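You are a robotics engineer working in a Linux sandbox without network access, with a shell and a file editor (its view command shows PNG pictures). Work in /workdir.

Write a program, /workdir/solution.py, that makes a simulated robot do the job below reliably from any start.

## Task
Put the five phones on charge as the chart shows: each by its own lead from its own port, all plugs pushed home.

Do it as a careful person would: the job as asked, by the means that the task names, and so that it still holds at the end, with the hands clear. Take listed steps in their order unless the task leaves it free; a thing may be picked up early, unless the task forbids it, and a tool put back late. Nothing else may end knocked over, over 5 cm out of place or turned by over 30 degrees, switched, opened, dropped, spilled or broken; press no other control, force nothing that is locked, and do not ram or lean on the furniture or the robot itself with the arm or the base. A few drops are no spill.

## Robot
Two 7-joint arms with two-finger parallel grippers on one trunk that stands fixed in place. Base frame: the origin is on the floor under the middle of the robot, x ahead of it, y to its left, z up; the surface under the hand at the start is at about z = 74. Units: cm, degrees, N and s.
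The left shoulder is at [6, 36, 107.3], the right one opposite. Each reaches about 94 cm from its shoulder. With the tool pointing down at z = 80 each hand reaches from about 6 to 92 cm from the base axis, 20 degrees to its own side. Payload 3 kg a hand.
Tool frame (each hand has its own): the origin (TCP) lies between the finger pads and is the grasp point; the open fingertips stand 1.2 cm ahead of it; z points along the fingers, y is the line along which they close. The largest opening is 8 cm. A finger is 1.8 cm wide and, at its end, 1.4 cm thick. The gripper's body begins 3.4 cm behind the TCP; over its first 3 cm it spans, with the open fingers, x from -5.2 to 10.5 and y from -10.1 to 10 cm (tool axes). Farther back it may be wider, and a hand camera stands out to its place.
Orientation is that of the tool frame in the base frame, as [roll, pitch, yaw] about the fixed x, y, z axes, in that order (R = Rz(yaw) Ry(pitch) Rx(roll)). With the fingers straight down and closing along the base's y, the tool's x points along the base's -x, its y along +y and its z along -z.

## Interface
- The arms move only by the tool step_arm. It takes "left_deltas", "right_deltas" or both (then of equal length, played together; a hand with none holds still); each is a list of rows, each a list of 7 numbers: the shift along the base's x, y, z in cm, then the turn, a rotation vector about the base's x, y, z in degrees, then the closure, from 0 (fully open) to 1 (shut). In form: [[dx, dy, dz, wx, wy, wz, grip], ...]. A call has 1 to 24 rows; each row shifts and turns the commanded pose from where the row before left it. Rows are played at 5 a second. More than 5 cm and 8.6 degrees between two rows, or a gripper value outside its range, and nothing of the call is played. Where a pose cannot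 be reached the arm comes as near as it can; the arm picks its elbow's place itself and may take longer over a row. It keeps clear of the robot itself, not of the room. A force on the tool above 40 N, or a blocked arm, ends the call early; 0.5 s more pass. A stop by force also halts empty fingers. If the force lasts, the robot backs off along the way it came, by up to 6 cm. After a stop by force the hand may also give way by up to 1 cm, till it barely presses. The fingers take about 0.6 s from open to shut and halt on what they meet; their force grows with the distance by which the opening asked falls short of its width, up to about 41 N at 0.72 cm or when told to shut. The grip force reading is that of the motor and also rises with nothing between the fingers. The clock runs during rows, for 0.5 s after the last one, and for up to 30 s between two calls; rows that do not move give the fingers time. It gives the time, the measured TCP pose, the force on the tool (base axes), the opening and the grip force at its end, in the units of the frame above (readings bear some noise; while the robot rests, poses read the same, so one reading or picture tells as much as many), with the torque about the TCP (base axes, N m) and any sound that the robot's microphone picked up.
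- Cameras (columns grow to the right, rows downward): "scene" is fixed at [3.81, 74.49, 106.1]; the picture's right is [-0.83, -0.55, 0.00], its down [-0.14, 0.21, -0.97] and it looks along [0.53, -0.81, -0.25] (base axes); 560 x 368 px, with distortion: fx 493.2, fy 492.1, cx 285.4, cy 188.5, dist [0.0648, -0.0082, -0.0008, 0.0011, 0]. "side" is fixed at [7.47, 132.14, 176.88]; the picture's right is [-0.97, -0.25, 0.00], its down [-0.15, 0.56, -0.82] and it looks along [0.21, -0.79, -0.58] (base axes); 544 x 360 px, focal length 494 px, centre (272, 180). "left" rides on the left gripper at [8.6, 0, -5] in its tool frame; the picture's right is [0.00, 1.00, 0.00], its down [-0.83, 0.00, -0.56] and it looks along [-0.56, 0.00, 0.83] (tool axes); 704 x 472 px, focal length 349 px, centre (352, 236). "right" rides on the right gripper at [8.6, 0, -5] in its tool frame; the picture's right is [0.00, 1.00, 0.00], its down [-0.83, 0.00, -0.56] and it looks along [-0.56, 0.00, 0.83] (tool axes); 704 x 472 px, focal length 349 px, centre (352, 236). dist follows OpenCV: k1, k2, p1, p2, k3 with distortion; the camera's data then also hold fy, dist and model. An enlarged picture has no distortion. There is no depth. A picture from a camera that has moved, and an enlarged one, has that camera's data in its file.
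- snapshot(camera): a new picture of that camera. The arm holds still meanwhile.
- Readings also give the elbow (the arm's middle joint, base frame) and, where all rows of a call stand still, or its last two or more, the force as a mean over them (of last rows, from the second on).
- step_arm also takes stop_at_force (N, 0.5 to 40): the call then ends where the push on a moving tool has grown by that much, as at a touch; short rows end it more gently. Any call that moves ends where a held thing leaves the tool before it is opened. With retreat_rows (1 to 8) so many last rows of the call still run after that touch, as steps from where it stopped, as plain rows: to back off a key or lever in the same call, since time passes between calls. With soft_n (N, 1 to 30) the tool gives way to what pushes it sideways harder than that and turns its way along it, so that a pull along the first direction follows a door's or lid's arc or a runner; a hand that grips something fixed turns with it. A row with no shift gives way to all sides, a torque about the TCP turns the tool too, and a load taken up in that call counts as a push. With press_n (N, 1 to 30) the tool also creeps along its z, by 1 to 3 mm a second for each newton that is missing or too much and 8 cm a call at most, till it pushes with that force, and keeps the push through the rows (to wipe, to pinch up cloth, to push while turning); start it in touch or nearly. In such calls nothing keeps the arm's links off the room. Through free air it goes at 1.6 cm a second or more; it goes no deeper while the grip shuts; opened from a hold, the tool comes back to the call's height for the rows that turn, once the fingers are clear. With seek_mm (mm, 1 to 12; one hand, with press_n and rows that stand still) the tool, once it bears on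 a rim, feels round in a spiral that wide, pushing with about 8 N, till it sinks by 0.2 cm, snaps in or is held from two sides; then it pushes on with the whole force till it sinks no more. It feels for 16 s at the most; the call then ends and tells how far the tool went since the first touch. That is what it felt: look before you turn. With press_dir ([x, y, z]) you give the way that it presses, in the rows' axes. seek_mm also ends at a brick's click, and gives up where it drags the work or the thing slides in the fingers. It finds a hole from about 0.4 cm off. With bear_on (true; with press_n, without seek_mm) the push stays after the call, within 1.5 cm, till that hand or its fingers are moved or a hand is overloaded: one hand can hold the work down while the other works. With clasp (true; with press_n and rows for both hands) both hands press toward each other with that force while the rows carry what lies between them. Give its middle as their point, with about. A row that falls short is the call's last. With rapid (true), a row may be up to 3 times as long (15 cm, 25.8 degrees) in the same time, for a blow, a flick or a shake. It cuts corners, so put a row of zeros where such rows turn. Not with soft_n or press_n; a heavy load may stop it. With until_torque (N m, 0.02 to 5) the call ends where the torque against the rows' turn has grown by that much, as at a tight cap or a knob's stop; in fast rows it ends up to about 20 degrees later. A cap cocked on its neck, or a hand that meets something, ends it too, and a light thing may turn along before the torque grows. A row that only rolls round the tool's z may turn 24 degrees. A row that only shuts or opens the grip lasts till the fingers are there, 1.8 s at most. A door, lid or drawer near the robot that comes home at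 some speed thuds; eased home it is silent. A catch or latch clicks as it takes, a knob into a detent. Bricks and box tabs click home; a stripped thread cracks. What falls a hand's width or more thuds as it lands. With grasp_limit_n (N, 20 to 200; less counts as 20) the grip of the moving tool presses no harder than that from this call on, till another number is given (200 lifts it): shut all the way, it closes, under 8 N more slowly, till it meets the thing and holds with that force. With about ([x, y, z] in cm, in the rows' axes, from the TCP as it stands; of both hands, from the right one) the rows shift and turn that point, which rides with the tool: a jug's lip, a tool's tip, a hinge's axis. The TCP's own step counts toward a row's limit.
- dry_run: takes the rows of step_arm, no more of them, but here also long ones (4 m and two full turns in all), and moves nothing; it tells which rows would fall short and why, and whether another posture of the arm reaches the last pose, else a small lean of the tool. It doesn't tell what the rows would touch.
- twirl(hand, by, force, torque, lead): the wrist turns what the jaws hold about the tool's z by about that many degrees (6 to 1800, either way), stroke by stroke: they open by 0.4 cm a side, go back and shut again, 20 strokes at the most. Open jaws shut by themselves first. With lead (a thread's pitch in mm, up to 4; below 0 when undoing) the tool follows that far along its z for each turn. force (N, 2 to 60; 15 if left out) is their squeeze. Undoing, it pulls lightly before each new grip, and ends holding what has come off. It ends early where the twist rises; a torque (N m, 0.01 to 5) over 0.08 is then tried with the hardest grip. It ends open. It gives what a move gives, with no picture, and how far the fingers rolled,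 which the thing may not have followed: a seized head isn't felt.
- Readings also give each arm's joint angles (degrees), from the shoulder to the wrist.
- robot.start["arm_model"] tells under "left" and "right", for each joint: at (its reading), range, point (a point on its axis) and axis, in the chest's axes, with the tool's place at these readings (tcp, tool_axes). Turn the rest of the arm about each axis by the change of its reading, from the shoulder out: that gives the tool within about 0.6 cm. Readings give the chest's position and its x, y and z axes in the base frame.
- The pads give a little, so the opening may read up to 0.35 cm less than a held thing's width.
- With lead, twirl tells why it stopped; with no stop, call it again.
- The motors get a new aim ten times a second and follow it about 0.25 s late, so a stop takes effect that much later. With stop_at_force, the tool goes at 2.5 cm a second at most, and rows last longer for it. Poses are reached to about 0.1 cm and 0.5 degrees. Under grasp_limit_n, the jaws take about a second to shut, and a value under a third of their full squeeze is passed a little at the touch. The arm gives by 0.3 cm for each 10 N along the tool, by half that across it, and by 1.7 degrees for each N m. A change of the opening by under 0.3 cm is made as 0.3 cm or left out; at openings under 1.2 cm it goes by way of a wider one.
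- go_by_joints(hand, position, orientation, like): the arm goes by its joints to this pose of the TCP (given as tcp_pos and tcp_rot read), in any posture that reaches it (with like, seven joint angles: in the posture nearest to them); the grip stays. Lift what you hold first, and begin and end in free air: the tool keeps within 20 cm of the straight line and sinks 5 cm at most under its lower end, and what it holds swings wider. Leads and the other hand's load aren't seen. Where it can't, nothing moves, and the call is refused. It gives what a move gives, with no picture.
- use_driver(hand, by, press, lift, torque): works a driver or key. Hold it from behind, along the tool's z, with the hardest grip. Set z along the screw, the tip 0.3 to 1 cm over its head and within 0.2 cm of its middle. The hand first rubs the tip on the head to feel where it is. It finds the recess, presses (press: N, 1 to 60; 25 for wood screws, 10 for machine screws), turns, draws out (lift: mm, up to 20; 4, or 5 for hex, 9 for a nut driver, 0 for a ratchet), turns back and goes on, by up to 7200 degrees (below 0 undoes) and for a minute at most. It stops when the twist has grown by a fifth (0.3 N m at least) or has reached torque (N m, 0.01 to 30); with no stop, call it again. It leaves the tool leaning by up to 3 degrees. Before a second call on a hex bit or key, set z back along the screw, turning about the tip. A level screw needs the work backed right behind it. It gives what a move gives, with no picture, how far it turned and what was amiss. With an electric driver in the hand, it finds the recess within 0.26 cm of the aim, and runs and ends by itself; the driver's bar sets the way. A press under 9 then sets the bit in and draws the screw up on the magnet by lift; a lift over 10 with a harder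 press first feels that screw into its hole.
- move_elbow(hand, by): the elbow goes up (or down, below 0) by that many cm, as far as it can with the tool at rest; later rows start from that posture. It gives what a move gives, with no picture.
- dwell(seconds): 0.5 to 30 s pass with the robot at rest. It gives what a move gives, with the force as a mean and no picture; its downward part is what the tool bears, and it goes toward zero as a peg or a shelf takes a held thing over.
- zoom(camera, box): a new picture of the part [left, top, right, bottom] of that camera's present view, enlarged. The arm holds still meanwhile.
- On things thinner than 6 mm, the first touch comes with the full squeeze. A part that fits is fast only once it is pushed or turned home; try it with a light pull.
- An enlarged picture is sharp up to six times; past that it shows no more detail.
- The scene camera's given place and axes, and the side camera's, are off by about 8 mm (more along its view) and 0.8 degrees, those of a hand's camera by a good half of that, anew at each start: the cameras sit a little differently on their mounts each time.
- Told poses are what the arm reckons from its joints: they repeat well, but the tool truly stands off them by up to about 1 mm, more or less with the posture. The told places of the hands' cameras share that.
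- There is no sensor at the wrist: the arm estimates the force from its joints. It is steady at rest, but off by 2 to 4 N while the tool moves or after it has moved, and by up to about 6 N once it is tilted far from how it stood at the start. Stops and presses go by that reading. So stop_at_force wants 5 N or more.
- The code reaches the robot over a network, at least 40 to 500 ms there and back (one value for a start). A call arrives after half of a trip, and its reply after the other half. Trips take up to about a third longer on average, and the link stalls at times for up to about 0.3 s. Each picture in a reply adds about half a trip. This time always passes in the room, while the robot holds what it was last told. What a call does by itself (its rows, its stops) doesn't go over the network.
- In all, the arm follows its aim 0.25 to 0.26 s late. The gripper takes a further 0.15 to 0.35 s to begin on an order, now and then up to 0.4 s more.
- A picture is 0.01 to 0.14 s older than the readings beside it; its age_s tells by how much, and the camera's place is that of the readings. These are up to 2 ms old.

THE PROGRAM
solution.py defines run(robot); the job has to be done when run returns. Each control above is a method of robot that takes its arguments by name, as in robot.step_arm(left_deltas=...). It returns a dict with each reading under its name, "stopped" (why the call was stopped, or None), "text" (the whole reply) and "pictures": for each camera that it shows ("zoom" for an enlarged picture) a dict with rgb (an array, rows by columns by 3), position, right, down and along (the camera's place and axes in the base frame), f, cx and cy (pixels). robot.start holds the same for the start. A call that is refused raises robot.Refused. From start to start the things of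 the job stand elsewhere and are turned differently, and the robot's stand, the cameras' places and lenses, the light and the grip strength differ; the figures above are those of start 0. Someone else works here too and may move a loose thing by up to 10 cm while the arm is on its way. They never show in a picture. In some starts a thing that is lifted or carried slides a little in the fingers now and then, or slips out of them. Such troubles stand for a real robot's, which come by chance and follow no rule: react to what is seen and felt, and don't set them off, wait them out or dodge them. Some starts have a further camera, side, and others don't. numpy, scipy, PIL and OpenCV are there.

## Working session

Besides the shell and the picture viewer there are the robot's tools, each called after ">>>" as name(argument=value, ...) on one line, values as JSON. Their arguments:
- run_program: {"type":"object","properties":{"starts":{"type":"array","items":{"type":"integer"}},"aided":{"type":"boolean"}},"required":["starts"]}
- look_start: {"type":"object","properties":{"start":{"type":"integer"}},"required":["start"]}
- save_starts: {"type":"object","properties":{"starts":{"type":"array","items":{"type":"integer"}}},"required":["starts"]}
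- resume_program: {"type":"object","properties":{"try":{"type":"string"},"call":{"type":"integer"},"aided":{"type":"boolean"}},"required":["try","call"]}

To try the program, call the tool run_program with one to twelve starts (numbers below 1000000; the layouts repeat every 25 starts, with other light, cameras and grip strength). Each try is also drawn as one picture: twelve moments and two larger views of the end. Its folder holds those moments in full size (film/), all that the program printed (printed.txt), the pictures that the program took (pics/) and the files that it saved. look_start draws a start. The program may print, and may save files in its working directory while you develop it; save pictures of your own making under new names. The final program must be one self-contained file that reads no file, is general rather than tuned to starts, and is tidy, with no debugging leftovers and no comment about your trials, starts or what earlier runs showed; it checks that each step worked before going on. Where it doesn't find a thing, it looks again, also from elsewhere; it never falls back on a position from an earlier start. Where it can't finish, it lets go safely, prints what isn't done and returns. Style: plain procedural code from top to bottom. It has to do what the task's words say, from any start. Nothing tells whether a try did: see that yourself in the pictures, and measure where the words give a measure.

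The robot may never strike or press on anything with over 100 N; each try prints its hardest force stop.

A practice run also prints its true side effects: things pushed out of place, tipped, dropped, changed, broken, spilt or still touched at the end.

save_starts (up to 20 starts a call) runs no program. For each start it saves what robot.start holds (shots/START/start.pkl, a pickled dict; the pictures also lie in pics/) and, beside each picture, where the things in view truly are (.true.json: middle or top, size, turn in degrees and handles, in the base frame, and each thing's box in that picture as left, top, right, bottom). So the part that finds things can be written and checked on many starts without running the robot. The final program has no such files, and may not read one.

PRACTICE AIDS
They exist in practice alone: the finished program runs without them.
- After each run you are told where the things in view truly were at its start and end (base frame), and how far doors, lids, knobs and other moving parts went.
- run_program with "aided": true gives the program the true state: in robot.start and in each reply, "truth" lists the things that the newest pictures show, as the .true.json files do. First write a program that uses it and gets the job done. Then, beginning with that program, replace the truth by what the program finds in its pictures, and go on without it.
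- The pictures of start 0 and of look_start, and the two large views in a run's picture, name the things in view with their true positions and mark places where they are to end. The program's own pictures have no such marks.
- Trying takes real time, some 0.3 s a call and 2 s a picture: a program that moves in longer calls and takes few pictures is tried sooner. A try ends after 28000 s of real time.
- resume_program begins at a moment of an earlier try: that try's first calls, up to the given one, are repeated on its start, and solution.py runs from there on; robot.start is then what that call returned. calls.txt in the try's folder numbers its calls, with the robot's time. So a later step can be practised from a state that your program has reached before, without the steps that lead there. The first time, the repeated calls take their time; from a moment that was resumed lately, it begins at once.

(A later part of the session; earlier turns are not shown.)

```bash
cd /workdir; cat src/f_handle.py
```

```text
# ---------------------------------------------------------------- planning a hold

def hand_outline(opening):
    """Points on the fingers and on the underside of the gripper's body and camera, in the tool frame."""
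    fingers = [(x, sign * y, TIP - back) for back, thick in FINGER for x in (-0.95, 0, 0.95) for sign in (-1, 1)
               for y in opening / 2 + np.linspace(0, thick, 3)]
    body = [(x, y, -3.4) for x in np.linspace(-5.2, 3.5, 7) for y in np.linspace(-10.1, 10.1, 13)]
    camera = [(x, y, -3.7) for x in (5, 7, 9, 10.5) for y in (-3, 0, 3)]
    return np.array(fingers + body + camera)


def clearance(job, pose, opening, also_seated=()):
    """Least distance of the hand from the fixtures and the seated plugs as it comes to pose along its fingers."""
    boxes = np.array(list(fixture_boxes(job)) + [seated_box(job, end, 3.0) for end in {*job.seated, *also_seated}])
    turn = hand_turn(*pose[3:])
    points = np.concatenate([turn.apply(hand_outline(opening) - [0, 0, back]) for back in range(6)]) + pose[:3]
    boxes = boxes[(boxes[:, 0] < points.max(0) + 1).all(1) & (boxes[:, 1] > points.min(0) - 1).all(1)]
    outside = np.maximum(np.maximum(boxes[:, None, 0] - points, points - boxes[:, None, 1]), 0)
    return np.linalg.norm(outside, axis=2).min(initial=1.0)


def within_reach(job, hand, pose, spare=0.0):
    """Whether a hand can work at pose with its fingers down, and keep off the room's walls."""
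    offset = from_shoulder(hand, pose)
    return (NEAREST + spare < np.linalg.norm(offset) < FARTHEST - spare and abs(pose[1] - job.middle) < 50
            and -160 < SIDE[hand] * (pose[3] - bearing(offset)) < 140)


def foreign(view, lead, points):
    """Share of the given points that leads other than this one cover; with no lead, that any lead covers."""
    return np.mean(np.max([read_map(view, share, points) for name, share in view.shares.items() if name != lead],
                          axis=0) > 0.55)


def touches_plugs(plugs, pose, opening):
    """Whether fingers that come down at pose and shut would meet one of the plugs."""
    for plug in plugs:
        offset = laid_out(plug.place, plug.yaw, np.linspace(-1.8, 2.0, 9), [-plug.width / 2, plug.width / 2]) - pose[:3]
        along, across = np.abs(offset @ heading(pose[3])), np.abs(offset @ heading(pose[3] + 90))
        if ((along < 1.05) & (across < opening / 2 + 1.55)).any():
            return True
    return False


def plug_hold(job, view, plug, hand):
    """Hand pose and opening with which to take a plug by its sides, or None if something is in the way."""
    if foreign(view, plug.lead, laid_out(plug.place, plug.yaw, np.linspace(-1.1, 1.1, 23), [-0.15, 0, 0.15])) > 0.08:
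        return None
    others = [other for other in view.plugs if np.linalg.norm(other.place - plug.place) > 0.8]
    for yaw in (plug.yaw, wrap(plug.yaw + 180)):
        for spare, roll in ((1.0, 0), (0.6, 0), (0.6, 5), (0.6, -5)):
            pose, opening = pose_at(plug.place - GRIP_BACK * heading(plug.yaw), yaw, 0, roll), plug.width + spare
            pose[2] = TABLE + TIP + 0.1 + (opening / 2 + FINGER[0][1]) * np.sin(np.radians(abs(roll)))
            if (within_reach(job, hand, pose) and clearance(job, pose, opening) > 0.2
                    and not touches_plugs(others, pose, opening)):
                return SimpleNamespace(pose=pose, opening=opening, forward=yaw == plug.yaw)
    return None


def cable_spots(view, lead):
    """Points along the bare, fairly straight stretches of a lead, each with the cable's heading there."""
    own = view.points[view.shares[lead] > 0.5]
    spots, free = [], np.ones(len(own), bool)
    for plug in view.plugs:
        free &= np.linalg.norm(own - plug.place, axis=1) > 3.0
    while free.any():
        distance = np.linalg.norm(own - own[free.argmax()], axis=1)
        free &= distance > 0.7
        near = own[distance < 1.3]
        if len(near) * view.step ** 2 > 0.4:
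            spread, axes = np.linalg.eigh(np.cov(near[:, :2].T))
            if spread[0] < 0.2 ** 2 and spread[1] > 0.55 ** 2:
                spots.append((near.mean(0), bearing(axes[:, 1])))
    return spots


def by_own_socket(job, lead, place):
    """Whether place lies where a lead comes down from one of its sockets, so that a pull there would reach it."""
    offsets = [place - job.sockets[end] for end in job.seated if end[0] == lead]
    return any(x > -12 and abs(y) < 5 for x, y, _ in offsets)


def hook_end(job, place):
    """x to which a cable is hooked from place: far enough for the gripper's body to clear the charger."""
    return min(place[0] - 5, job.front - (14 if abs(place[1] - job.ports[:, 1].mean()) < 17 else 9))


def cable_options(job, view, lead, place, yaw):
    """The ways to get at a cable at one place, as (cost, way, pose, opening): pinched, or hooked from behind."""
    along, half = np.linspace(-1.05, 1.05, 11), PINCH_OPENING / 2
    soles = np.linspace(half - 0.1, half + FINGER[0][1] + 0.1, 12)
    crowd = (150 * foreign(view, None, laid_out(place, yaw, along, np.r_[soles, -soles]))
             + 40 * foreign(view, lead, laid_out(place, yaw, along, np.linspace(-half, half, 9))))
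    options = [(crowd + abs(turn) / 60, "pinch", raised(pose_at(place, turn), TABLE + TIP), PINCH_OPENING)
               for turn in (yaw, wrap(yaw + 180))]
    if place[0] > job.front - 10.5 and abs(heading(yaw)[1]) > 0.7:
        swept = laid_out(place, 180, np.arange(0, place[0] - hook_end(job, place), 0.2), [-1.0, 1.0])
        caught = any(read_map(view, view.shares[name], swept).max() > 0.55 for name, _ in job.seated if name != lead)
        for beyond in (1.3, 0.9, 0.6, 0.35):
            heel = np.array([place[0] + beyond, place[1], TABLE])
            crowd = 100 * foreign(view, None, laid_out(heel, 0, np.linspace(-0.3, 0.9, 9), np.linspace(-1.5, 1.5, 21)))
            pose = pose_at(heel - hand_turn(0, HOOK_PITCH).apply([0.9, 0, TIP]), 0, HOOK_PITCH)
            options.append((crowd + 15 * caught + 5 - 2 * beyond, "hook", pose, 0.0))
    return options


def cable_hold(job, view, lead, near, hands=HANDS):
    """The best way for one of the hands to get at a lead's cable close to the point near; or None."""
    options, limit = [], 20 if any(end[0] == lead for end in job.seated) else np.inf
    for place, yaw in cable_spots(view, lead):
        distance = np.linalg.norm(place - near)
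        if distance < limit and not by_own_socket(job, lead, place):
            tried = sum(np.linalg.norm(place - spot) < 1.5 for spot in job.missed)
            detour = distance + 4 * tried + job.chance.uniform(0, 1)
            options += [(detour + cost, place, *rest) for cost, *rest in cable_options(job, view, lead, place, yaw)]
    for _, place, way, pose, opening in sorted(options, key=lambda option: option[0]):
        able = [hand for hand in hands_for(pose) if hand in hands and within_reach(job, hand, pose)]
        if able and clearance(job, pose, opening) > 0.15 and not touches_plugs(view.plugs, pose, opening):
            return SimpleNamespace(hand=able[0], place=place, way=way, pose=pose, opening=opening)
    return None


def hands_for(*poses):
    """The hands, the one on whose side the poses lie first."""
    return HANDS if sum(pose[1] for pose in poses) > 0 else HANDS[::-1]


def rank(job, end):
    """Order of work, which keeps seated leads off loose plugs and from being wound round one another."""
    phone = job.sockets[end[0], "oval"][1] - job.ports[:, 1].mean()
    if end[1] == "oval":
        return (2 if phone > 0 else 3) + abs(phone) / 200
    return (1 if phone > 0 else 0) - np.sign(phone) * (job.sockets[end][1] - job.ports[:, 1].mean()) / 100


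def too_close(job, end, plug):
    """Whether the phones, the charger or the plugs that go in before it will keep a hand from this plug."""
    before = {other for other in job.sockets if rank(job, other) < rank(job, end)}
    pose = raised(pose_at(plug.place - GRIP_BACK * heading(plug.yaw), plug.yaw), TABLE + TIP + 0.1)
    return clearance(job, pose, plug.width + 0.6, before) < 0.45


def outward_of(job, end, points):
    """How far points close to the phones lie outward of a socket; -inf for those that lie farther off."""
    socket = job.sockets[end]
    aside = (points[..., 1] - socket[1]) * np.sign(socket[1] - job.ports[:, 1].mean())
    return np.where(points[..., 0] > socket[0] - 13, aside, -np.inf)


def in_wake(job, end, points):
    """Whether points lie where a cable comes down on the table from its socket."""
    return np.abs(outward_of(job, end, points) + 2.5) < 5.5


def clear_place(job, view, end, near, hand, lead_by=np.zeros(3)):
    """A free patch of table for a plug, close to near; hand gets there, or lead_by away from there, and it can be
    taken from there to its socket."""
    taken = np.max([share for name, share in view.shares.items() if name != end[0]], axis=0) > 0.55
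    points = view.points[::5, ::5]
    room = distance_transform_edt(~taken)[::5, ::5] * view.step
    distance = np.linalg.norm(points[..., :2] - near[:2], axis=2)
    crossed = distance * read_map(view, taken, np.linspace(near[:3], points, 50)[8:]).mean(0)
    score = np.minimum(room, 3.0) - 0.1 * distance - 0.5 * crossed + job.chance.uniform(0, 0.4, room.shape)
    score -= 9 * ((points[..., 0] > job.front - 6) | (points[..., 0] < job.edge + 5))
    score -= 5 * ((points[..., 0] > job.front - 12) & (np.abs(points[..., 1] - job.ports[:, 1].mean()) < 17))
    for other in job.sockets:
        if other in job.seated or rank(job, other) < rank(job, end):
            score -= 3 * in_wake(job, other, points)
        if other in job.seated and other[0] == end[0]:
            score -= 9 * (np.linalg.norm(points - job.sockets[other], axis=2) > 38)
    takers = [one for one in HANDS if within_reach(job, one, pose_at(job.sockets[end]))]
    places = points.reshape(-1, 3)[np.argsort(-score.ravel())]
    return next((place for place in places if within_reach(job, hand, pose_at(place + lead_by))
                 and any(within_reach(job, one, pose_at(place), 3.0) for one in takers)), places[0])


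# ---------------------------------------------------------------- handling

def approach(job, hand, pose, opening):
    """Parks the other hand and brings this one from above to pose; True if it got there."""
    park(job, HANDS[hand == "left"])
    job.closure[hand] = 1.0 - opening / FULL_OPENING
    return swing(job, hand, raised(pose, TABLE + 17)) and move(job, hand, pose, pace=3.0)


def close_look(job, hand, pose, opening, height):
    """A fine map of the table about pose, at that height, from a hand that then stands above it; or None."""
    look = raised(pose_at(pose[:3] + 4.0 * heading(pose[3]), pose[3]), TABLE + 8.6)
    look[0] = min(look[0], job.front + 2)
    if not approach(job, hand, kept_in_reach(hand, look), opening):
        return None
    close = top_view(job, [picture(job, hand)], pose[:2] - 8, pose[:2] + 8, 0.05, height)
    close.plugs = find_plugs(close)
    return close


def lower(job, hand, pose):
    """Brings the fingers down along their length to pose, or to what they touch before; gives the height left."""
    inward = np.r_[hand_turn(*pose[3:]).apply([0, 0, 1]), 0, 0, 0]
    if not move(job, hand, pose - 5.5 * inward):
        return np.inf
    if clearance(job, pose, FULL_OPENING * (1 - job.closure[hand])) > 0.8:
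        move(job, hand, pose - 2.0 * inward, pace=2.0)
    move(job, hand, pose - 0.9 * inward, pace=0.5, stop_at_force=9)
    move(job, hand, pose, pace=0.2, stop_at_force=6)
    return hand_pose(job, hand)[2] - pose[2]


def withdraw(job, hand):
    """Takes the hand up along its fingers, clear of everything on the table."""
    pose = hand_pose(job, hand)
    inward = np.r_[hand_turn(*pose[3:]).apply([0, 0, 1]), 0, 0, 0]
    clear = pose - max(TABLE + 8 - pose[2], 0) * inward
    move(job, hand, clear, pose_at([clear[0], clear[1], TABLE + 16], clear[3]), pace=3.0)


def let_go(job, hand, back=0.0):
    """Opens the fingers a little and takes the hand away, at first by so many cm toward the robot."""
    set_opening(job, hand, max(job.reading[hand + "_gripper_width"] + 0.6, 1.4))
    if back:
        shift(job, hand, [-back, 0, 0], 0.5)
    withdraw(job, hand)


def held_kind(width, slack):
    """Which kind of plug the fingers hold squarely by its sides at this opening, if any."""
    return next((kind for kind, size in PLUGS.items() if abs(width - size["held"]) < slack), None)


def grip_plug(job, hand, hold):
    """Shuts the fingers on a plug, higher up if a cable or the table spoils the hold; gives their opening."""
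    width = set_opening(job, hand, 0.0)
    for _ in range(2):
        if held_kind(width, 0.035) or width < 1.0:
            break
        set_opening(job, hand, hold.opening)
        move(job, hand, raised(hold.pose, TABLE + TIP + CABLE + 0.04))
        width = set_opening(job, hand, 0.0)
    return width


def carry(job, hand, goal):
    """Carries what the hand holds over the other leads to above goal; True if it still holds it."""
    width, start = job.reading[hand + "_gripper_width"], raised(hand_pose(job, hand), CARRY_Z)
    goal = raised(goal, CARRY_Z)
    way = [start] + [np.r_[min(pose[0], job.front - 6), pose[1:4], 0, 0] for pose in (start, goal)] + [goal]
    return move(job, hand, *way, pace=2.5) and abs(job.reading[hand + "_gripper_width"] - width) < 0.2


def lay_down(job, hand, place, yaw):
    """Puts the held plug on the table."""
    goal = pose_at([place[0], place[1], TABLE + TIP + 0.1], yaw)
    if carry(job, hand, goal) and move(job, hand, raised(goal, goal[2] + 2.5), pace=2.0):
        move(job, hand, goal, pace=0.3, stop_at_force=7)
    let_go(job, hand)


def draw_pinched(job, view, end, near, hand, start):
    """Slides a pinched cable a little along itself, then lifts it over to free table."""
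    lead_by = (start[:3] - near) * [1, 1, 0]
    length = np.linalg.norm(lead_by)
    away = 4.0 * lead_by / length
    place = clear_place(job, view, end, near + away, hand, lead_by)
    trailing = 0.5 * max(length - 4, 0) * heading(bearing(place - near))
    drawn = raised(start + np.r_[min(away[0], 0), away[1], 0, 0, 0, 0], start[2] + 0.7)
    goal = raised(pose_at(place + lead_by + trailing, start[3]), start[2] + 0.7)
    for pose in (drawn, goal):
        pose[0] = np.clip(pose[0], job.edge + 3, max(job.front - 6, start[0]))
    way = [drawn, raised(0.7 * drawn + 0.3 * goal, start[2] + 2.5), raised(goal, start[2] + 2.5), goal]
    way = [pose for pose in kept_in_reach(hand, way) if clearance(job, pose, PINCH_OPENING) > 0.15]
    for socket in (job.sockets[other] for other in job.seated if other[0] == end[0]):
        slack = max(np.linalg.norm(start[:3] - socket) + 1, 42 - 1.3 * length)
        way = [pose for pose in way if np.linalg.norm(pose[:3] - socket) < slack]
    move(job, hand, raised(start, drawn[2]), *way, pace=0.5, stop_at_force=9)


def drag_cable(job, view, end, near):
    """Draws a lead, by its cable, toward free table, so that the plug at near can be taken."""
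    rough = cable_hold(job, view, end[0], near)
    if rough is None:
        return None
    hand = rough.hand
    close = close_look(job, hand, rough.pose, rough.opening, CABLE / 2)
    hold = close and cable_hold(job, close, end[0], near, [hand])
    job.missed.append((hold or rough).place)
    if hold is None:
        return withdraw(job, hand)
    job.closure[hand] = 1.0 - hold.opening / FULL_OPENING
    if lower(job, hand, hold.pose - [0, 0, 0.15, 0, 0, 0]) < 0.8:
        start = raised(hold.pose, hand_pose(job, hand)[2] + 0.06)
        if hold.way == "hook":
            goal = np.r_[start[0] + hook_end(job, hold.place) - hold.place[0], start[1:]]
            move(job, hand, start, kept_in_reach(hand, goal), pace=0.5, stop_at_force=15)
        elif move(job, hand, start) and set_opening(job, hand, LIGHT_PINCH) < 0.55:
            draw_pinched(job, view, end, near, hand, start)
    if hold.way == "pinch":
        set_opening(job, hand, hold.opening)
    return withdraw(job, hand)


def push_phone_back(job, name, drawn_out):
    """Slides a phone that its lead has drawn out back into its rack, with a finger on each side of its socket."""
    home = pose_at(job.phones[name] + [-0.9, 0, 0.5])
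    behind = home - [drawn_out + 1.2, 0, 0, 0, 0, 0]
    hand = max(hands_for(home), key=lambda hand: within_reach(job, hand, home))
    job.pushed_back += 1
    if approach(job, hand, raised(behind, TABLE + 9), 2.6) and move(job, hand, behind, pace=0.5, stop_at_force=8):
        move(job, hand, home + [0.3, 0, 0, 0, 0, 0], pace=0.2, stop_at_force=12)
        shift(job, hand, [-0.8, 0, 0], 0.5)
    withdraw(job, hand)


def flatten(job, hand, view, end, hold):
    """Lets go of a plug that lies askew and strokes it sideways under the shut fingertips, which tips it flat."""
    over = raised(hold.pose * [1, 1, 1, 1, 0, 0], TABLE + 4.4)
    sides = [sign * heading(over[3] + 90) for sign in (-1, 1)]
    sides = [side for side in sides if clearance(job, raised(over + np.r_[1.7 * side, 0, 0, 0], TABLE + 1.8), 0) > 0.3]
    if not sides:
        return False
    if end in job.stroked:
        side = min(sides, key=lambda side: side @ job.stroked[end])
    else:
        side = min(sides, key=lambda side: foreign(
            view, end[0], laid_out(over[:3] + 1.8 * side, over[3], np.linspace(-2, 2, 21), np.linspace(-1.3, 1.3, 14))))
    job.stroked[end] = side
    set_opening(job, hand, hold.opening)
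    move(job, hand, raised(hand_pose(job, hand), over[2]), over - np.r_[0.5 * side, 0, 0, 0])
    set_opening(job, hand, 0.0)
    shift(job, hand, -2.6 * UP, 0.15, stop_at_force=5)
    shift(job, hand, 2.2 * side, 0.12, press_n=6)
    withdraw(job, hand)
    return True


def square_up(job, hand, kind, roll):
    """Levels a plug that its cable has twisted: holds it lightly and rolls it against the table."""
    pose = hand_pose(job, hand)
    set_opening(job, hand, PLUGS[kind]["width"] + 0.6)
    move(job, hand, raised(pose, TABLE + TIP + 0.36))
    set_opening(job, hand, PLUGS[kind]["width"] - 0.18)
    aside = 0.35 * np.sign(roll) * heading(pose[3] + 90)
    move(job, hand, raised(pose + np.r_[aside, 0, 0, 0], TABLE + TIP - 0.25), pace=0.1, stop_at_force=18)
    shift(job, hand, 0.25 * UP, 0.5)
    set_opening(job, hand, 0.0)


def measure_hold(job, hand, kind):
    """Pose in the fingers of a plug gripped on the table, and the camera's error in it; None if it lies askew."""
    pic = picture(job, hand, held=True)
    held = fit_held_plug(pic, pic, kind)
    if abs(held[5]) > 12 and clearance(job, pic["pose"], PLUGS[kind]["width"] + 0.6) > 0.3:
        square_up(job, hand, kind, held[5])
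        pic = picture(job, hand, held=True)
        held = fit_held_plug(pic, pic, kind)
    pose = pic["pose"]
    drop = TABLE + PLUGS[kind]["height"] / 2 - pose[2] - held[2]
    if abs(held[4]) < 2.1 and abs(drop) < 0.3:
        job.drops[hand].append(drop)
        error = drop * SIGHT_LINE
    else:
        error = np.median(job.drops[hand] or [0.0]) * SIGHT_LINE
    level = abs(held[4]) < 10 and abs(held[5]) < 17 and abs(held[1]) < 0.17 and abs(drop) < 0.6
    return (held + error, error) if level else None


def pick_up(job, hand, hold):
    """Grips a plug; gives its kind if it is held by its sides, and what measure_hold makes of a forward hold."""
    for last in (False, True):
        kind = held_kind(grip_plug(job, hand, hold), 0.08)
        measured = measure_hold(job, hand, kind) if kind and hold.forward else None
        if last or measured is None or 0.0 < measured[0][0] < 0.7:
            break
        better = hold.pose + np.r_[(measured[0][0] - 0.3) * heading(hold.pose[3]), 0, 0, 0]
        if clearance(job, better, hold.opening) < 0.15:
            break
        set_opening(job, hand, hold.opening)
        hold.pose = better
        move(job, hand, raised(better, hand_pose(job, hand)[2]), pace=0.5)
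    return kind, measured


def push(job, hand, depth, force):
    """Pushes the held plug straight ahead until it meets that force; True if it snapped home."""
    shift(job, hand, [depth, 0, 0], 0.1, stop_at_force=force)
    return "snap" in str(job.reading.get("heard"))


def aim(job, hand, end, ready, known, error):
    """Looks at the held plug and its socket; gives the hand's pose with the plug's nose at the hole, or None."""
    pics = [picture(job, hand, held=True) for pose in (ready + [-0.6, 0, 0.5, 0, 0, 0], ready)
            if move(job, hand, pose, pace=1.5)]
    if len(pics) < 2:
        return None
    first, pic = pics
    held = fit_held_plug(first, pic, end[1]) + error
    slid = held - known
    if abs(slid[:3] @ [0.55, 0, 0.83]) < 0.05 and np.linalg.norm(slid[:3]) < 0.25 and abs(slid[4]) < 1.6:
        held[[0, 2, 4]] = known[[0, 2, 4]]
    if not (-0.25 < held[0] < 1.0 and -1.45 < held[2] < 0 and abs(held[4]) < 13 and abs(held[5]) < 17):
        return None
    point, clarity = sight_socket(pic, job.sockets[end], end[1], 0.35)
    hole = np.array(job.sockets[end])
    if clarity > 1.8:
        hole[1] = point[1]
    middle = hole - (BODY / 2 + PLUGS[end[1]]["nose"]) * heading(0)
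    level = (0, -held[4], -0.8 * held[5] * (abs(held[5]) > 7))
    return pose_at(middle - turned(*level).apply(held[:3]), *level) + hand_pose(job, hand) - pic["pose"]


def plug_in(job, hand, end, held, error):
    """Takes the held plug to its socket and pushes it home; True if it snapped in."""
    nose = PLUGS[end[1]]["nose"]
    ready = pose_at(job.sockets[end] - [held[0] + BODY / 2 + nose + 1.3, 0, held[2]])
    if not carry(job, hand, ready - [0.8, 0, 0, 0, 0, 0]):
        return False
    for aside, rise in PROBES:
        touch = aim(job, hand, end, ready, held, error)
        if touch is None or not held_kind(job.reading[hand + "_gripper_width"], 0.1):
            return False
        if not move(job, hand, touch + [-0.45, aside, rise, 0, 0, 0], pace=1.0):
            return False
        if push(job, hand, 2.3, 20) or (hand_pose(job, hand)[0] - touch[0] > 0.17 and push(job, hand, 1.5, 30)):
            job.snapped.add(end)
            job.seated.add(end)
            return True
        shift(job, hand, [touch[0] - 0.6 - hand_pose(job, hand)[0], 0, 0], 0.5)
    job.tries[end] += 2
    return False


def take_turn(job, view, end, plug, hand, seat):
    """Looks closely at a plug and picks it up; plugs it in if seat, else lays it where it is easy to take."""
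    lead, hold = end[0], plug_hold(job, view, plug, hand)
    close = close_look(job, hand, hold.pose, hold.opening, 0.6)
    if close is None:
        job.hemmed_in.add(end)
        return withdraw(job, hand)
    plug = next((seen for seen in close.plugs if seen.lead == lead and np.linalg.norm(seen.place - plug.place) < 2), None)
    if plug is None:
        return withdraw(job, hand)
    hold = plug_hold(job, close, plug, hand)
    if hold is not None:
        job.closure[hand] = 1.0 - hold.opening / FULL_OPENING
    if hold is None or lower(job, hand, hold.pose) > 0.45:
        job.hemmed_in.add(end)
        return withdraw(job, hand)
    kind, measured = pick_up(job, hand, hold)
    if job.reading[hand + "_gripper_width"] < 0.55:
        return let_go(job, hand)
    if kind is None or (hold.forward and measured is None):
        if job.tries[end] % 3 == 0:
            job.hemmed_in.add(end)
        if flatten(job, hand, close, end, hold):
            return None
    end = (lead, kind or end[1])
    seat = seat and measured and end not in job.seated and within_reach(job, hand, pose_at(job.sockets[end]))
    if seat and plug_in(job, hand, end, *measured):
        return let_go(job, hand, 0.4)
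    if job.reading[hand + "_gripper_width"] < 0.55:
        return let_go(job, hand)
    place = clear_place(job, view, end, hand_pose(job, hand)[:3], hand)
    outward = np.clip(bearing(place - [job.edge, job.middle, 0]), -80, 80)
    return lay_down(job, hand, place, outward if hold.forward else np.sign(hold.pose[3] or 1) * 100)
```

```bash
cd /workdir; cat src/g_run.py src/e_survey.py; cat dev.py build.py ed.py
```

```text
# ---------------------------------------------------------------- the job

def loose_plugs(job, view):
    """The plug on the table that each end which isn't seated yet most likely is."""
    matched = {}
    for lead in LEAD_TONES:
        kinds = [kind for kind in PLUGS if (lead, kind) not in job.seated]
        plugs = [plug for plug in view.plugs if plug.lead == lead][:len(kinds)]
        if plugs:
            misfit = [[(plug.width - PLUGS[kind]["width"]) ** 2 * (plug.width > 1.05) for kind in kinds] for plug in plugs]
            for i, j in zip(*linear_sum_assignment(misfit)):
                matched[lead, kinds[j]] = plugs[i]
    return matched


def stray_point(job, view, lead):
    """The point of a lead that lies farthest out of the open table, where a hidden plug will be."""
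    points = view.points[cv2.blur(view.shares[lead].astype(np.float32), (3, 3)) > 0.55]
    for end in job.seated:
        if end[0] == lead:
            points = points[np.linalg.norm(points - job.sockets[end], axis=1) > 9]
    if not len(points):
        return None
    return points[np.argmax(np.max([points[:, 0] - job.front, job.edge - points[:, 0],
                                    np.abs(points[:, 1] - job.middle) - 54], axis=0))]


def choose_end(job, view, plugs):
    """The end to work on, and whether it may go in yet. Plugs that lie too close to the phones or the charger come
    first, and so does one on which the next cable would lie."""
    waiting = [end for end in job.sockets if end not in job.seated and job.tries[end] < TRIES]
    waiting.sort(key=lambda end: rank(job, end) + 0.4 * max(job.tries[end] - 6, 0))
    first = waiting[0]
    for end in waiting:
        near = None if end in plugs else stray_point(job, view, end[0])
        tucked = too_close(job, end, plugs[end]) if end in plugs else near is not None and near[0] > job.front - 3
        if tucked and job.tries[end] < 5:
            return end, end == first
    if first[1] == "oval" and first in plugs:
        for end in waiting[1:]:
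            if end in plugs and job.tries[end] < 5 and in_wake(job, first, plugs[end].place):
                return end, outward_of(job, end, plugs[first].place) < -8
    return first, True


def next_step(job, view):
    """Works on the end whose turn it is: plugs it in, or brings it to where it can be taken."""
    plugs = loose_plugs(job, view)
    end, seat = choose_end(job, view, plugs)
    job.tries[end] += 1
    plug, hands = plugs.get(end), []
    if plug is not None and end not in job.hemmed_in:
        socket = pose_at(job.sockets[end])
        holds = {hand: plug_hold(job, view, plug, hand) for hand in hands_for(plug.place, socket)}
        hands = sorted((hand for hand in holds if holds[hand]),
                       key=lambda hand: (not holds[hand].forward, not within_reach(job, hand, socket)))
    job.hemmed_in.discard(end)
    if hands:
        take_turn(job, view, end, plug, hands[0], seat)
        return
    near = plug.place if plug is not None else stray_point(job, view, end[0])
    if near is not None:
        drag_cable(job, view, end, near)


def new_job(robot):
    job = SimpleNamespace(robot=robot, reading=robot.start, chance=np.random.default_rng(0), lens={}, table={},
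                          closure={}, mount={}, phones={}, ports=None, chart=None, sockets={}, seated=set(),
                          snapped=set(), tries=Counter(), hemmed_in=set(), missed=[], stroked={}, pushed_back=0,
                          drops={hand: [] for hand in HANDS})
    for hand in HANDS:
        pic = robot.start["pictures"][hand]
        job.lens[hand] = dict(f=pic["f"], cx=pic["cx"], cy=pic["cy"])
        job.closure[hand], job.mount[hand], job.table[hand] = 0.0, np.zeros(4), None
    return job


def work(job):
    while True:
        view = overview(job)
        if view.drawn_out and job.pushed_back < TRIES:
            push_phone_back(job, *view.drawn_out.popitem())
        elif any(end not in job.seated and job.tries[end] < TRIES for end in job.sockets):
            next_step(job, view)
        else:
            return


def run(robot):
    job = new_job(robot)
    missing = survey(job)
    if missing:
        print(f"Not done: no phone is on charge, because I could not find {missing}.")
        return
    work(job)
    for lead, kind in job.sockets:
        if (lead, kind) not in job.seated:
            print(f"Not done: the {kind} plug of the {lead} lead is not in its socket.")


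# ---------------------------------------------------------------- getting to know the bench

def overview_poses(job):
    """Poses from which the two hand cameras see the table in front of the phones between them."""
    return {hand: camera_over([job.front - 15, job.middle + 22 * SIDE[hand], TABLE + 36], -25.0) for hand in HANDS}


def park(job, hand):
    """Takes a hand up and aside, so that the other one has the whole table."""
    swing(job, hand, pose_at([50.0, SIDE[hand] * max(32.0, SIDE[hand] * job.middle + 30), TABLE + 52]))


def look_from(job, poses):
    """Takes the hands to their poses, the lower one first; gives their pictures from there."""
    for hand in sorted(poses, key=lambda hand: hand_pose(job, hand)[2]):
        swing(job, hand, poses[hand])
    return [picture(job, hand) for hand in poses]


def note_phones(job, found):
    job.phones.update(found)
    places = np.array(list(job.phones.values()))
    job.front = float(np.median(places[:, 0]))
    job.middle = float(places[:, 1].min() + places[:, 1].max()) / 2


def first_look(job):
    """Finds the phones roughly, from wherever the bench stands; True if all were seen."""
    for x, y, pitch in ((50, 0, 0), (50, 0, -14), (54, 8, 0), (54, -8, 0), (50, 8, -14), (50, -8, -14)):
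        poses = {hand: pose_at([x, y + 21 * SIDE[hand] - 2, TABLE + 31], 0, pitch) for hand in HANDS}
        pics = look_from(job, poses)
        for hand, pic in zip(HANDS, pics):
            job.table[hand] = pic["table"] = table_colour(pic, 44, 50)
        found = find_phones(pics)
        if found:
            note_phones(job, found)
        if len(job.phones) == len(PHONE_TONES):
            return True
    return False


def calibrate_cameras(job):
    for shift in (0, -3, 2):
        for hand in [hand for hand in HANDS if not job.mount[hand].any()]:
            swing(job, hand, camera_over([job.front - 20 + shift, job.middle + (22 + shift) * SIDE[hand], TABLE + 28]))
            error = mount_error(*pad_pictures(job, hand))
            if error is not None:
                job.mount[hand] = error


def sight(pic, place, kind, search):
    """A socket's place made exact from a picture of its face; None if its hole isn't clear."""
    for _ in range(2):
        point, clarity = sight_socket(pic, place, kind, search)
        place = at_height(pic, point, SOCKET_Z)
    return place if clarity > 1.4 else None


def survey_phones(job):
    """Finds the phones' sockets from above and then from the front; True if all were seen."""
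    pics = look_from(job, overview_poses(job))
    for hand, pic in zip(HANDS, pics):
        job.table[hand] = pic["table"] = table_colour(pic, job.front - 24, job.front - 6)
    job.edge = max(table_edge(pic, job.front) for pic in pics)
    job.resting = find_phones(pics)
    note_phones(job, job.resting)
    wanted = set(job.phones)
    for back, aside in ((5, 0), (7, 3), (7, -3)):
        groups = {hand: [name for name in wanted if (job.phones[name][1] - job.middle) * SIDE[hand] > 0]
                  for hand in HANDS}
        poses = {hand: pose_at([job.front - back, np.mean([job.phones[name][1] for name in names]) + aside,
                                TABLE + 11], 0, 20) for hand, names in groups.items() if names}
        for hand, pic in zip(poses, look_from(job, poses)):
            for name in groups[hand]:
                place = sight(pic, job.phones[name], "oval", 0.7)
                if place is not None:
                    note_phones(job, {name: place})
                    wanted.remove(name)
        if not wanted:
            break
    return not wanted


def survey_charger(job):
    """Finds the ports in the widest gap between the phones, and reads the chart behind them."""
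    ys = np.sort([place[1] for place in job.phones.values()])
    gap = np.argmax(np.diff(ys))
    middle = (ys[gap] + ys[gap + 1]) / 2
    hand, other = HANDS if middle > 0 else HANDS[::-1]
    move(job, other, raised(hand_pose(job, other), TABLE + 20))
    park(job, other)
    for back, aside in ((5, 0), (7, 2), (4, -2)):
        pic, = look_from(job, {hand: pose_at([job.front - back, middle + aside, TABLE + 12], 0, 20)})
        rough = find_ports(pic, job.front, middle)
        if rough is not None:
            exact = [sight(pic, place, "flat", 0.4) for place in rough]
            misses = [place - guess for place, guess in zip(exact, rough) if place is not None]
            job.ports = rough + (np.median(misses, axis=0) if len(misses) > 2 else 0)
            break
    for back, z, pitch in ((10, 32, 33), (0, 36, 18), (6, 34, 30), (14, 33, 36), (8, 29, 38)):
        pic, = look_from(job, {hand: camera_over([job.front - back, middle, TABLE + z], pitch)})
        job.chart = read_chart(pic)
        if job.chart:
            break
    return job.ports is not None and job.chart is not None


def survey(job):
    """Finds every socket, and which end of which lead belongs in it; gives what wasn't found, if anything."""
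    if not first_look(job):
        return "the five phones"
    calibrate_cameras(job)
    survey_phones(job)
    if not survey_charger(job):
        return "the charger's ports or the chart"
    for port, (lead, phone) in zip(job.ports, job.chart):
        job.sockets[lead, "flat"], job.sockets[lead, "oval"] = port, job.phones[phone]
    return None


def overview(job):
    """Checks the phones and the seated plugs; gives a map of the table before them, with the loose plugs on it."""
    pics = look_from(job, overview_poses(job))
    shifts = {name: place - job.resting[name] for name, place in find_phones(pics).items() if name in job.resting}
    drawn_out = {name: -x for name, (x, y, _) in shifts.items() if -13 < x < -0.55 and abs(y) < 1.0}
    for end in job.snapped:
        shares = [share for share in (seated_share(job, pic, end) for pic in pics) if share is not None]
        if shares and max(shares) < 0.3:
            job.seated.discard(end)
        elif shares and max(shares) > 0.6:
            job.seated.add(end)
    view = top_view(job, pics, [job.edge, job.middle - 54], [job.front + 3, job.middle + 54], 0.1)
    view.plugs, view.drawn_out = find_plugs(view), drawn_out
    return view


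def seated_share(job, pic, end):
    """How much of the lead's colour a picture shows where its plug's body belongs; None if that is out of view."""
    body = laid_out(job.sockets[end] + [-1.4, 0, 0.3], 0, np.linspace(-0.6, 0.6, 7), np.linspace(-0.3, 0.3, 5))
    table = laid_out(job.sockets[end] * [1, 1, 0] + [-3, 0, TABLE], 0, np.linspace(-3, 0, 15), np.linspace(-5, 5, 40))
    body, table = (sample(pic["rgb"], project(pic, points)).reshape(-1, 3) for points in (body, table))
    if np.isnan(table).any() or np.isnan(body).any():
        return None
    return np.mean(lead_shares(tones(body, np.median(table, axis=0)))[end[0]] > 0.4)


# ================= development hooks
import traceback, pickle, time, functools
np.set_printoptions(precision=2,suppress=True,linewidth=200)
DEV=SimpleNamespace(n=0,job=None,calls=0,log=open('log.txt','w'),save=True)
def say(*a):
    print(f"[{DEV.calls} {DEV.job.reading['t']:.0f}]",*a,file=DEV.log,flush=True)
def keep(fname, obj):
    if DEV.save: pickle.dump(obj, open(fname+'.pkl','wb'))
class Spy:
    def __init__(s, robot): s.r=robot; s.truth={}; s.last={}; s.Refused=robot.Refused; s.start=robot.start; s.e=0
    def __getattr__(s, n):
        f=getattr(s.r,n)
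        def g(**k):
            try: r=f(**k)
            except s.Refused as e: say('      REFUSED',n,str(e)[:150]); DEV.calls+=1; raise
            DEV.calls+=1
            if n in('snapshot','zoom'):
                s.last={t['name']:t for t in r.get('truth') or []}; s.truth.update(s.last)
            if r.get('heard') and r['heard']!='snap': say('      HEARD',r['heard'])
            if r.get('stopped') and 'as was asked' not in r['stopped']: say('      STOPPED',r['stopped'][:90],[f.name for f in traceback.extract_stack() if f.name not in('g','play','move')][-2:],r['left_force'],r['right_force'])
            elif r.get('stopped') and any(f.name in('draw_pinched','drag_cable') for f in traceback.extract_stack()[-4:]): say('      touch',r['stopped'][:40])
            if n=='move_elbow': say('      RAISED',k['hand'],DEV.job.reading[k['hand']+'_elbow'],r[k['hand']+'_elbow'])
            if n=='step_arm':
                if 'short' in r['text']: say('      SHORT',[l for l in r['text'].split('\n') if 'short' in l][0][:200])
                for h in HANDS:
                    e=r[h+'_elbow']
                    if e[2]<108 or (e[1]<-50 and abs(e[1]-s.e)>2): say('      ELBOW',h,e,r[h+'_tcp_pos']); s.e=e[1]
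            return r
        return g
def state(job): return {k:v for k,v in vars(job).items() if k not in('robot','reading')}
def rel(p):
    p=np.array(p,float); p[:3]-=[DEV.job.front,DEV.job.middle,TABLE]; return p
def hook(name, before=None, after=None):
    f=globals()[name]
    def g(*a,**k):
        if before: before(*a,**k)
        r=f(*a,**k)
        if after: after(r,*a,**k)
        return r
    globals()[name]=g
def _pic(r,job,hand,held=False):
    keep(f'p{DEV.calls:03d}_{hand}',dict(r,truth=job.robot.last,hand=hand_pose(job,hand)))
hook('picture',after=_pic)
def _over(r,job):
    keep(f's{DEV.calls:03d}',state(job))
    say('overview seated',len(job.seated),' '.join(f"{p.lead[0]}({rel(p.place)[0]:.0f},{rel(p.place)[1]:.0f},{p.yaw:.0f},{p.width:.1f})" for p in r.plugs))
hook('overview',after=_over)
def _surv(r,job):
    say('survey',r,job.mount,job.chart); say('  front',getattr(job,'front',0),getattr(job,'middle',0),getattr(job,'edge',0))
    if not r: say('  ',{k:(round(v[0],2),round(v[1],2)) for k,v in job.phones.items()}.__repr__().replace('np.float64',''),job.ports[[0,4],:2].ravel())
hook('survey',after=_surv)
hook('take_turn',before=lambda job,view,end,plug,hand,seat: say('TURN',end,hand,'try',job.tries[end],seat))
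hook('drag_cable',before=lambda job,view,end,near: say('DRAG',*end,rel(near)))
hook('cable_hold',after=lambda r,*a: say('   hold' if len(a)>4 or r is None else '   rough',r and (r.hand,r.way,rel(r.pose)[[0,1,3]],round(float(np.linalg.norm(r.place-a[3])),1))))
hook('lower',after=lambda r,job,hand,pose: say('   lower',rel(pose),'left %.2f'%r))
hook('set_opening',after=lambda r,job,hand,o: o<0.5 and say('   width',r))
hook('lay_down',before=lambda job,hand,place,yaw: say('   LAY',rel(place),round(yaw)))
hook('clear_place',after=lambda r,*a: say('   place',rel(r)))
hook('push_phone_back',before=lambda job,name,d: say('PUSHBACK',name,round(d,1)))
hook('square_up',before=lambda *a: say('   SQUARE'))
hook('flatten',after=lambda r,*a: say('   FLATTEN',r))
def _true(pose):
    return [(turned(*pose[3:]).inv().apply(np.array(t['centre'])-pose[:3])+[0.1*('oval' in n),0,0],t['tilt']-90) for n,t in DEV.job.robot.last.items() if 'plug' in n and np.linalg.norm(np.array(t['centre'])-pose[:3])<2]
hook('fit_held_plug',after=lambda r,a,b,kind: say('   fit',r[[0,1,2,4,5]],str(_true(b['pose'])).replace('array','')))
hook('measure_hold',after=lambda r,job,hand,kind: say('   held',r and (r[0][[0,1,2,4]],round(float(r[1][2]),2)),job.reading[hand+'_gripper_force']))
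def _ss(r,pic,place,kind,search):
    if search==0.35: say('   socket',(r[0]-place)[1:],'%.1f'%r[1])
hook('sight_socket',after=_ss)
def _aim(r,job,hand,end,ready,known,scale):
    DEV.touch=r
    if r is None: say('   AIM none')
    else: say('   aim',(r-ready)[[0,1,2,4]]-[1.3,0,0,0])
hook('aim',after=_aim)
hook('push',after=lambda r,job,hand,depth,force: say('   push',force,r,(hand_pose(job,hand)-DEV.touch)[:3],job.reading[hand+'_gripper_width']))
_new_job=new_job
def new_job(robot):
    DEV.job=_new_job(Spy(robot)); return DEV.job
_run=run
def run(robot):
    t0=time.time()
    if RESUME is None: _run(robot)
    else:
        job=DEV.job=SimpleNamespace(robot=Spy(robot),reading=robot.start,**pickle.loads(RESUME[1])); DEV.calls=RESUME[0]
        job.missed=getattr(job,'missed',[]); job.pushed_back=0; job.stroked={}; job.resting=getattr(job,'resting',{})
        job.reading=robot.dwell(seconds=0.5); DEV.calls+=1
        work(job)
    job=DEV.job
    print('seated',len(job.seated),'turns',sum(job.tries.values()),'t',job.reading['t'],'real',round(time.time()-t0))
import sys,glob,ast,builtins
src=''.join(open(f).read() for f in sorted(glob.glob('/workdir/src/*.py')))
mode=sys.argv[1] if len(sys.argv)>1 else 'dev'
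if mode!='final':
    src+=open('/workdir/dev.py').read()
    if mode=='resume':
        D,n=sys.argv[2],int(sys.argv[3]); src+=f"RESUME=({n},{open(f'{D}/s{n:03d}.pkl','rb').read()!r})\n"
    else: src+='RESUME=None\n'
    if sys.argv[-1].startswith('exp'): src+=open(sys.argv[-1]).read()
open('/workdir/solution.py','w').write(src)
import symtable
g={}; exec(compile(src.replace("open('log.txt','w')","None"),'s','exec'),g)
def walk(t):
    for s in t.get_symbols():
        if s.is_global() and s.is_referenced() and s.get_name() not in g and not hasattr(builtins,s.get_name()): print('undefined',s.get_name(),'in',t.get_name())
    for c in t.get_children(): walk(c)
walk(symtable.symtable(src,'s','exec')); print(len(src.split('\n')),'lines')
import re
def sub(path, old, new, count=1):
    s=open(path).read()
    assert s.count(old)>=1, (path, old[:60])
    open(path,'w').write(s.replace(old,new,count))
def subfn(path, name, new):
    s=open(path).read()
    m=re.search(r'^def '+name+r'\(.*?(?=^\n\n|\Z)', s, re.S|re.M)
    assert m, name
    open(path,'w').write(s[:m.start()]+new.strip('\n')+'\n'+s[m.end():])
```

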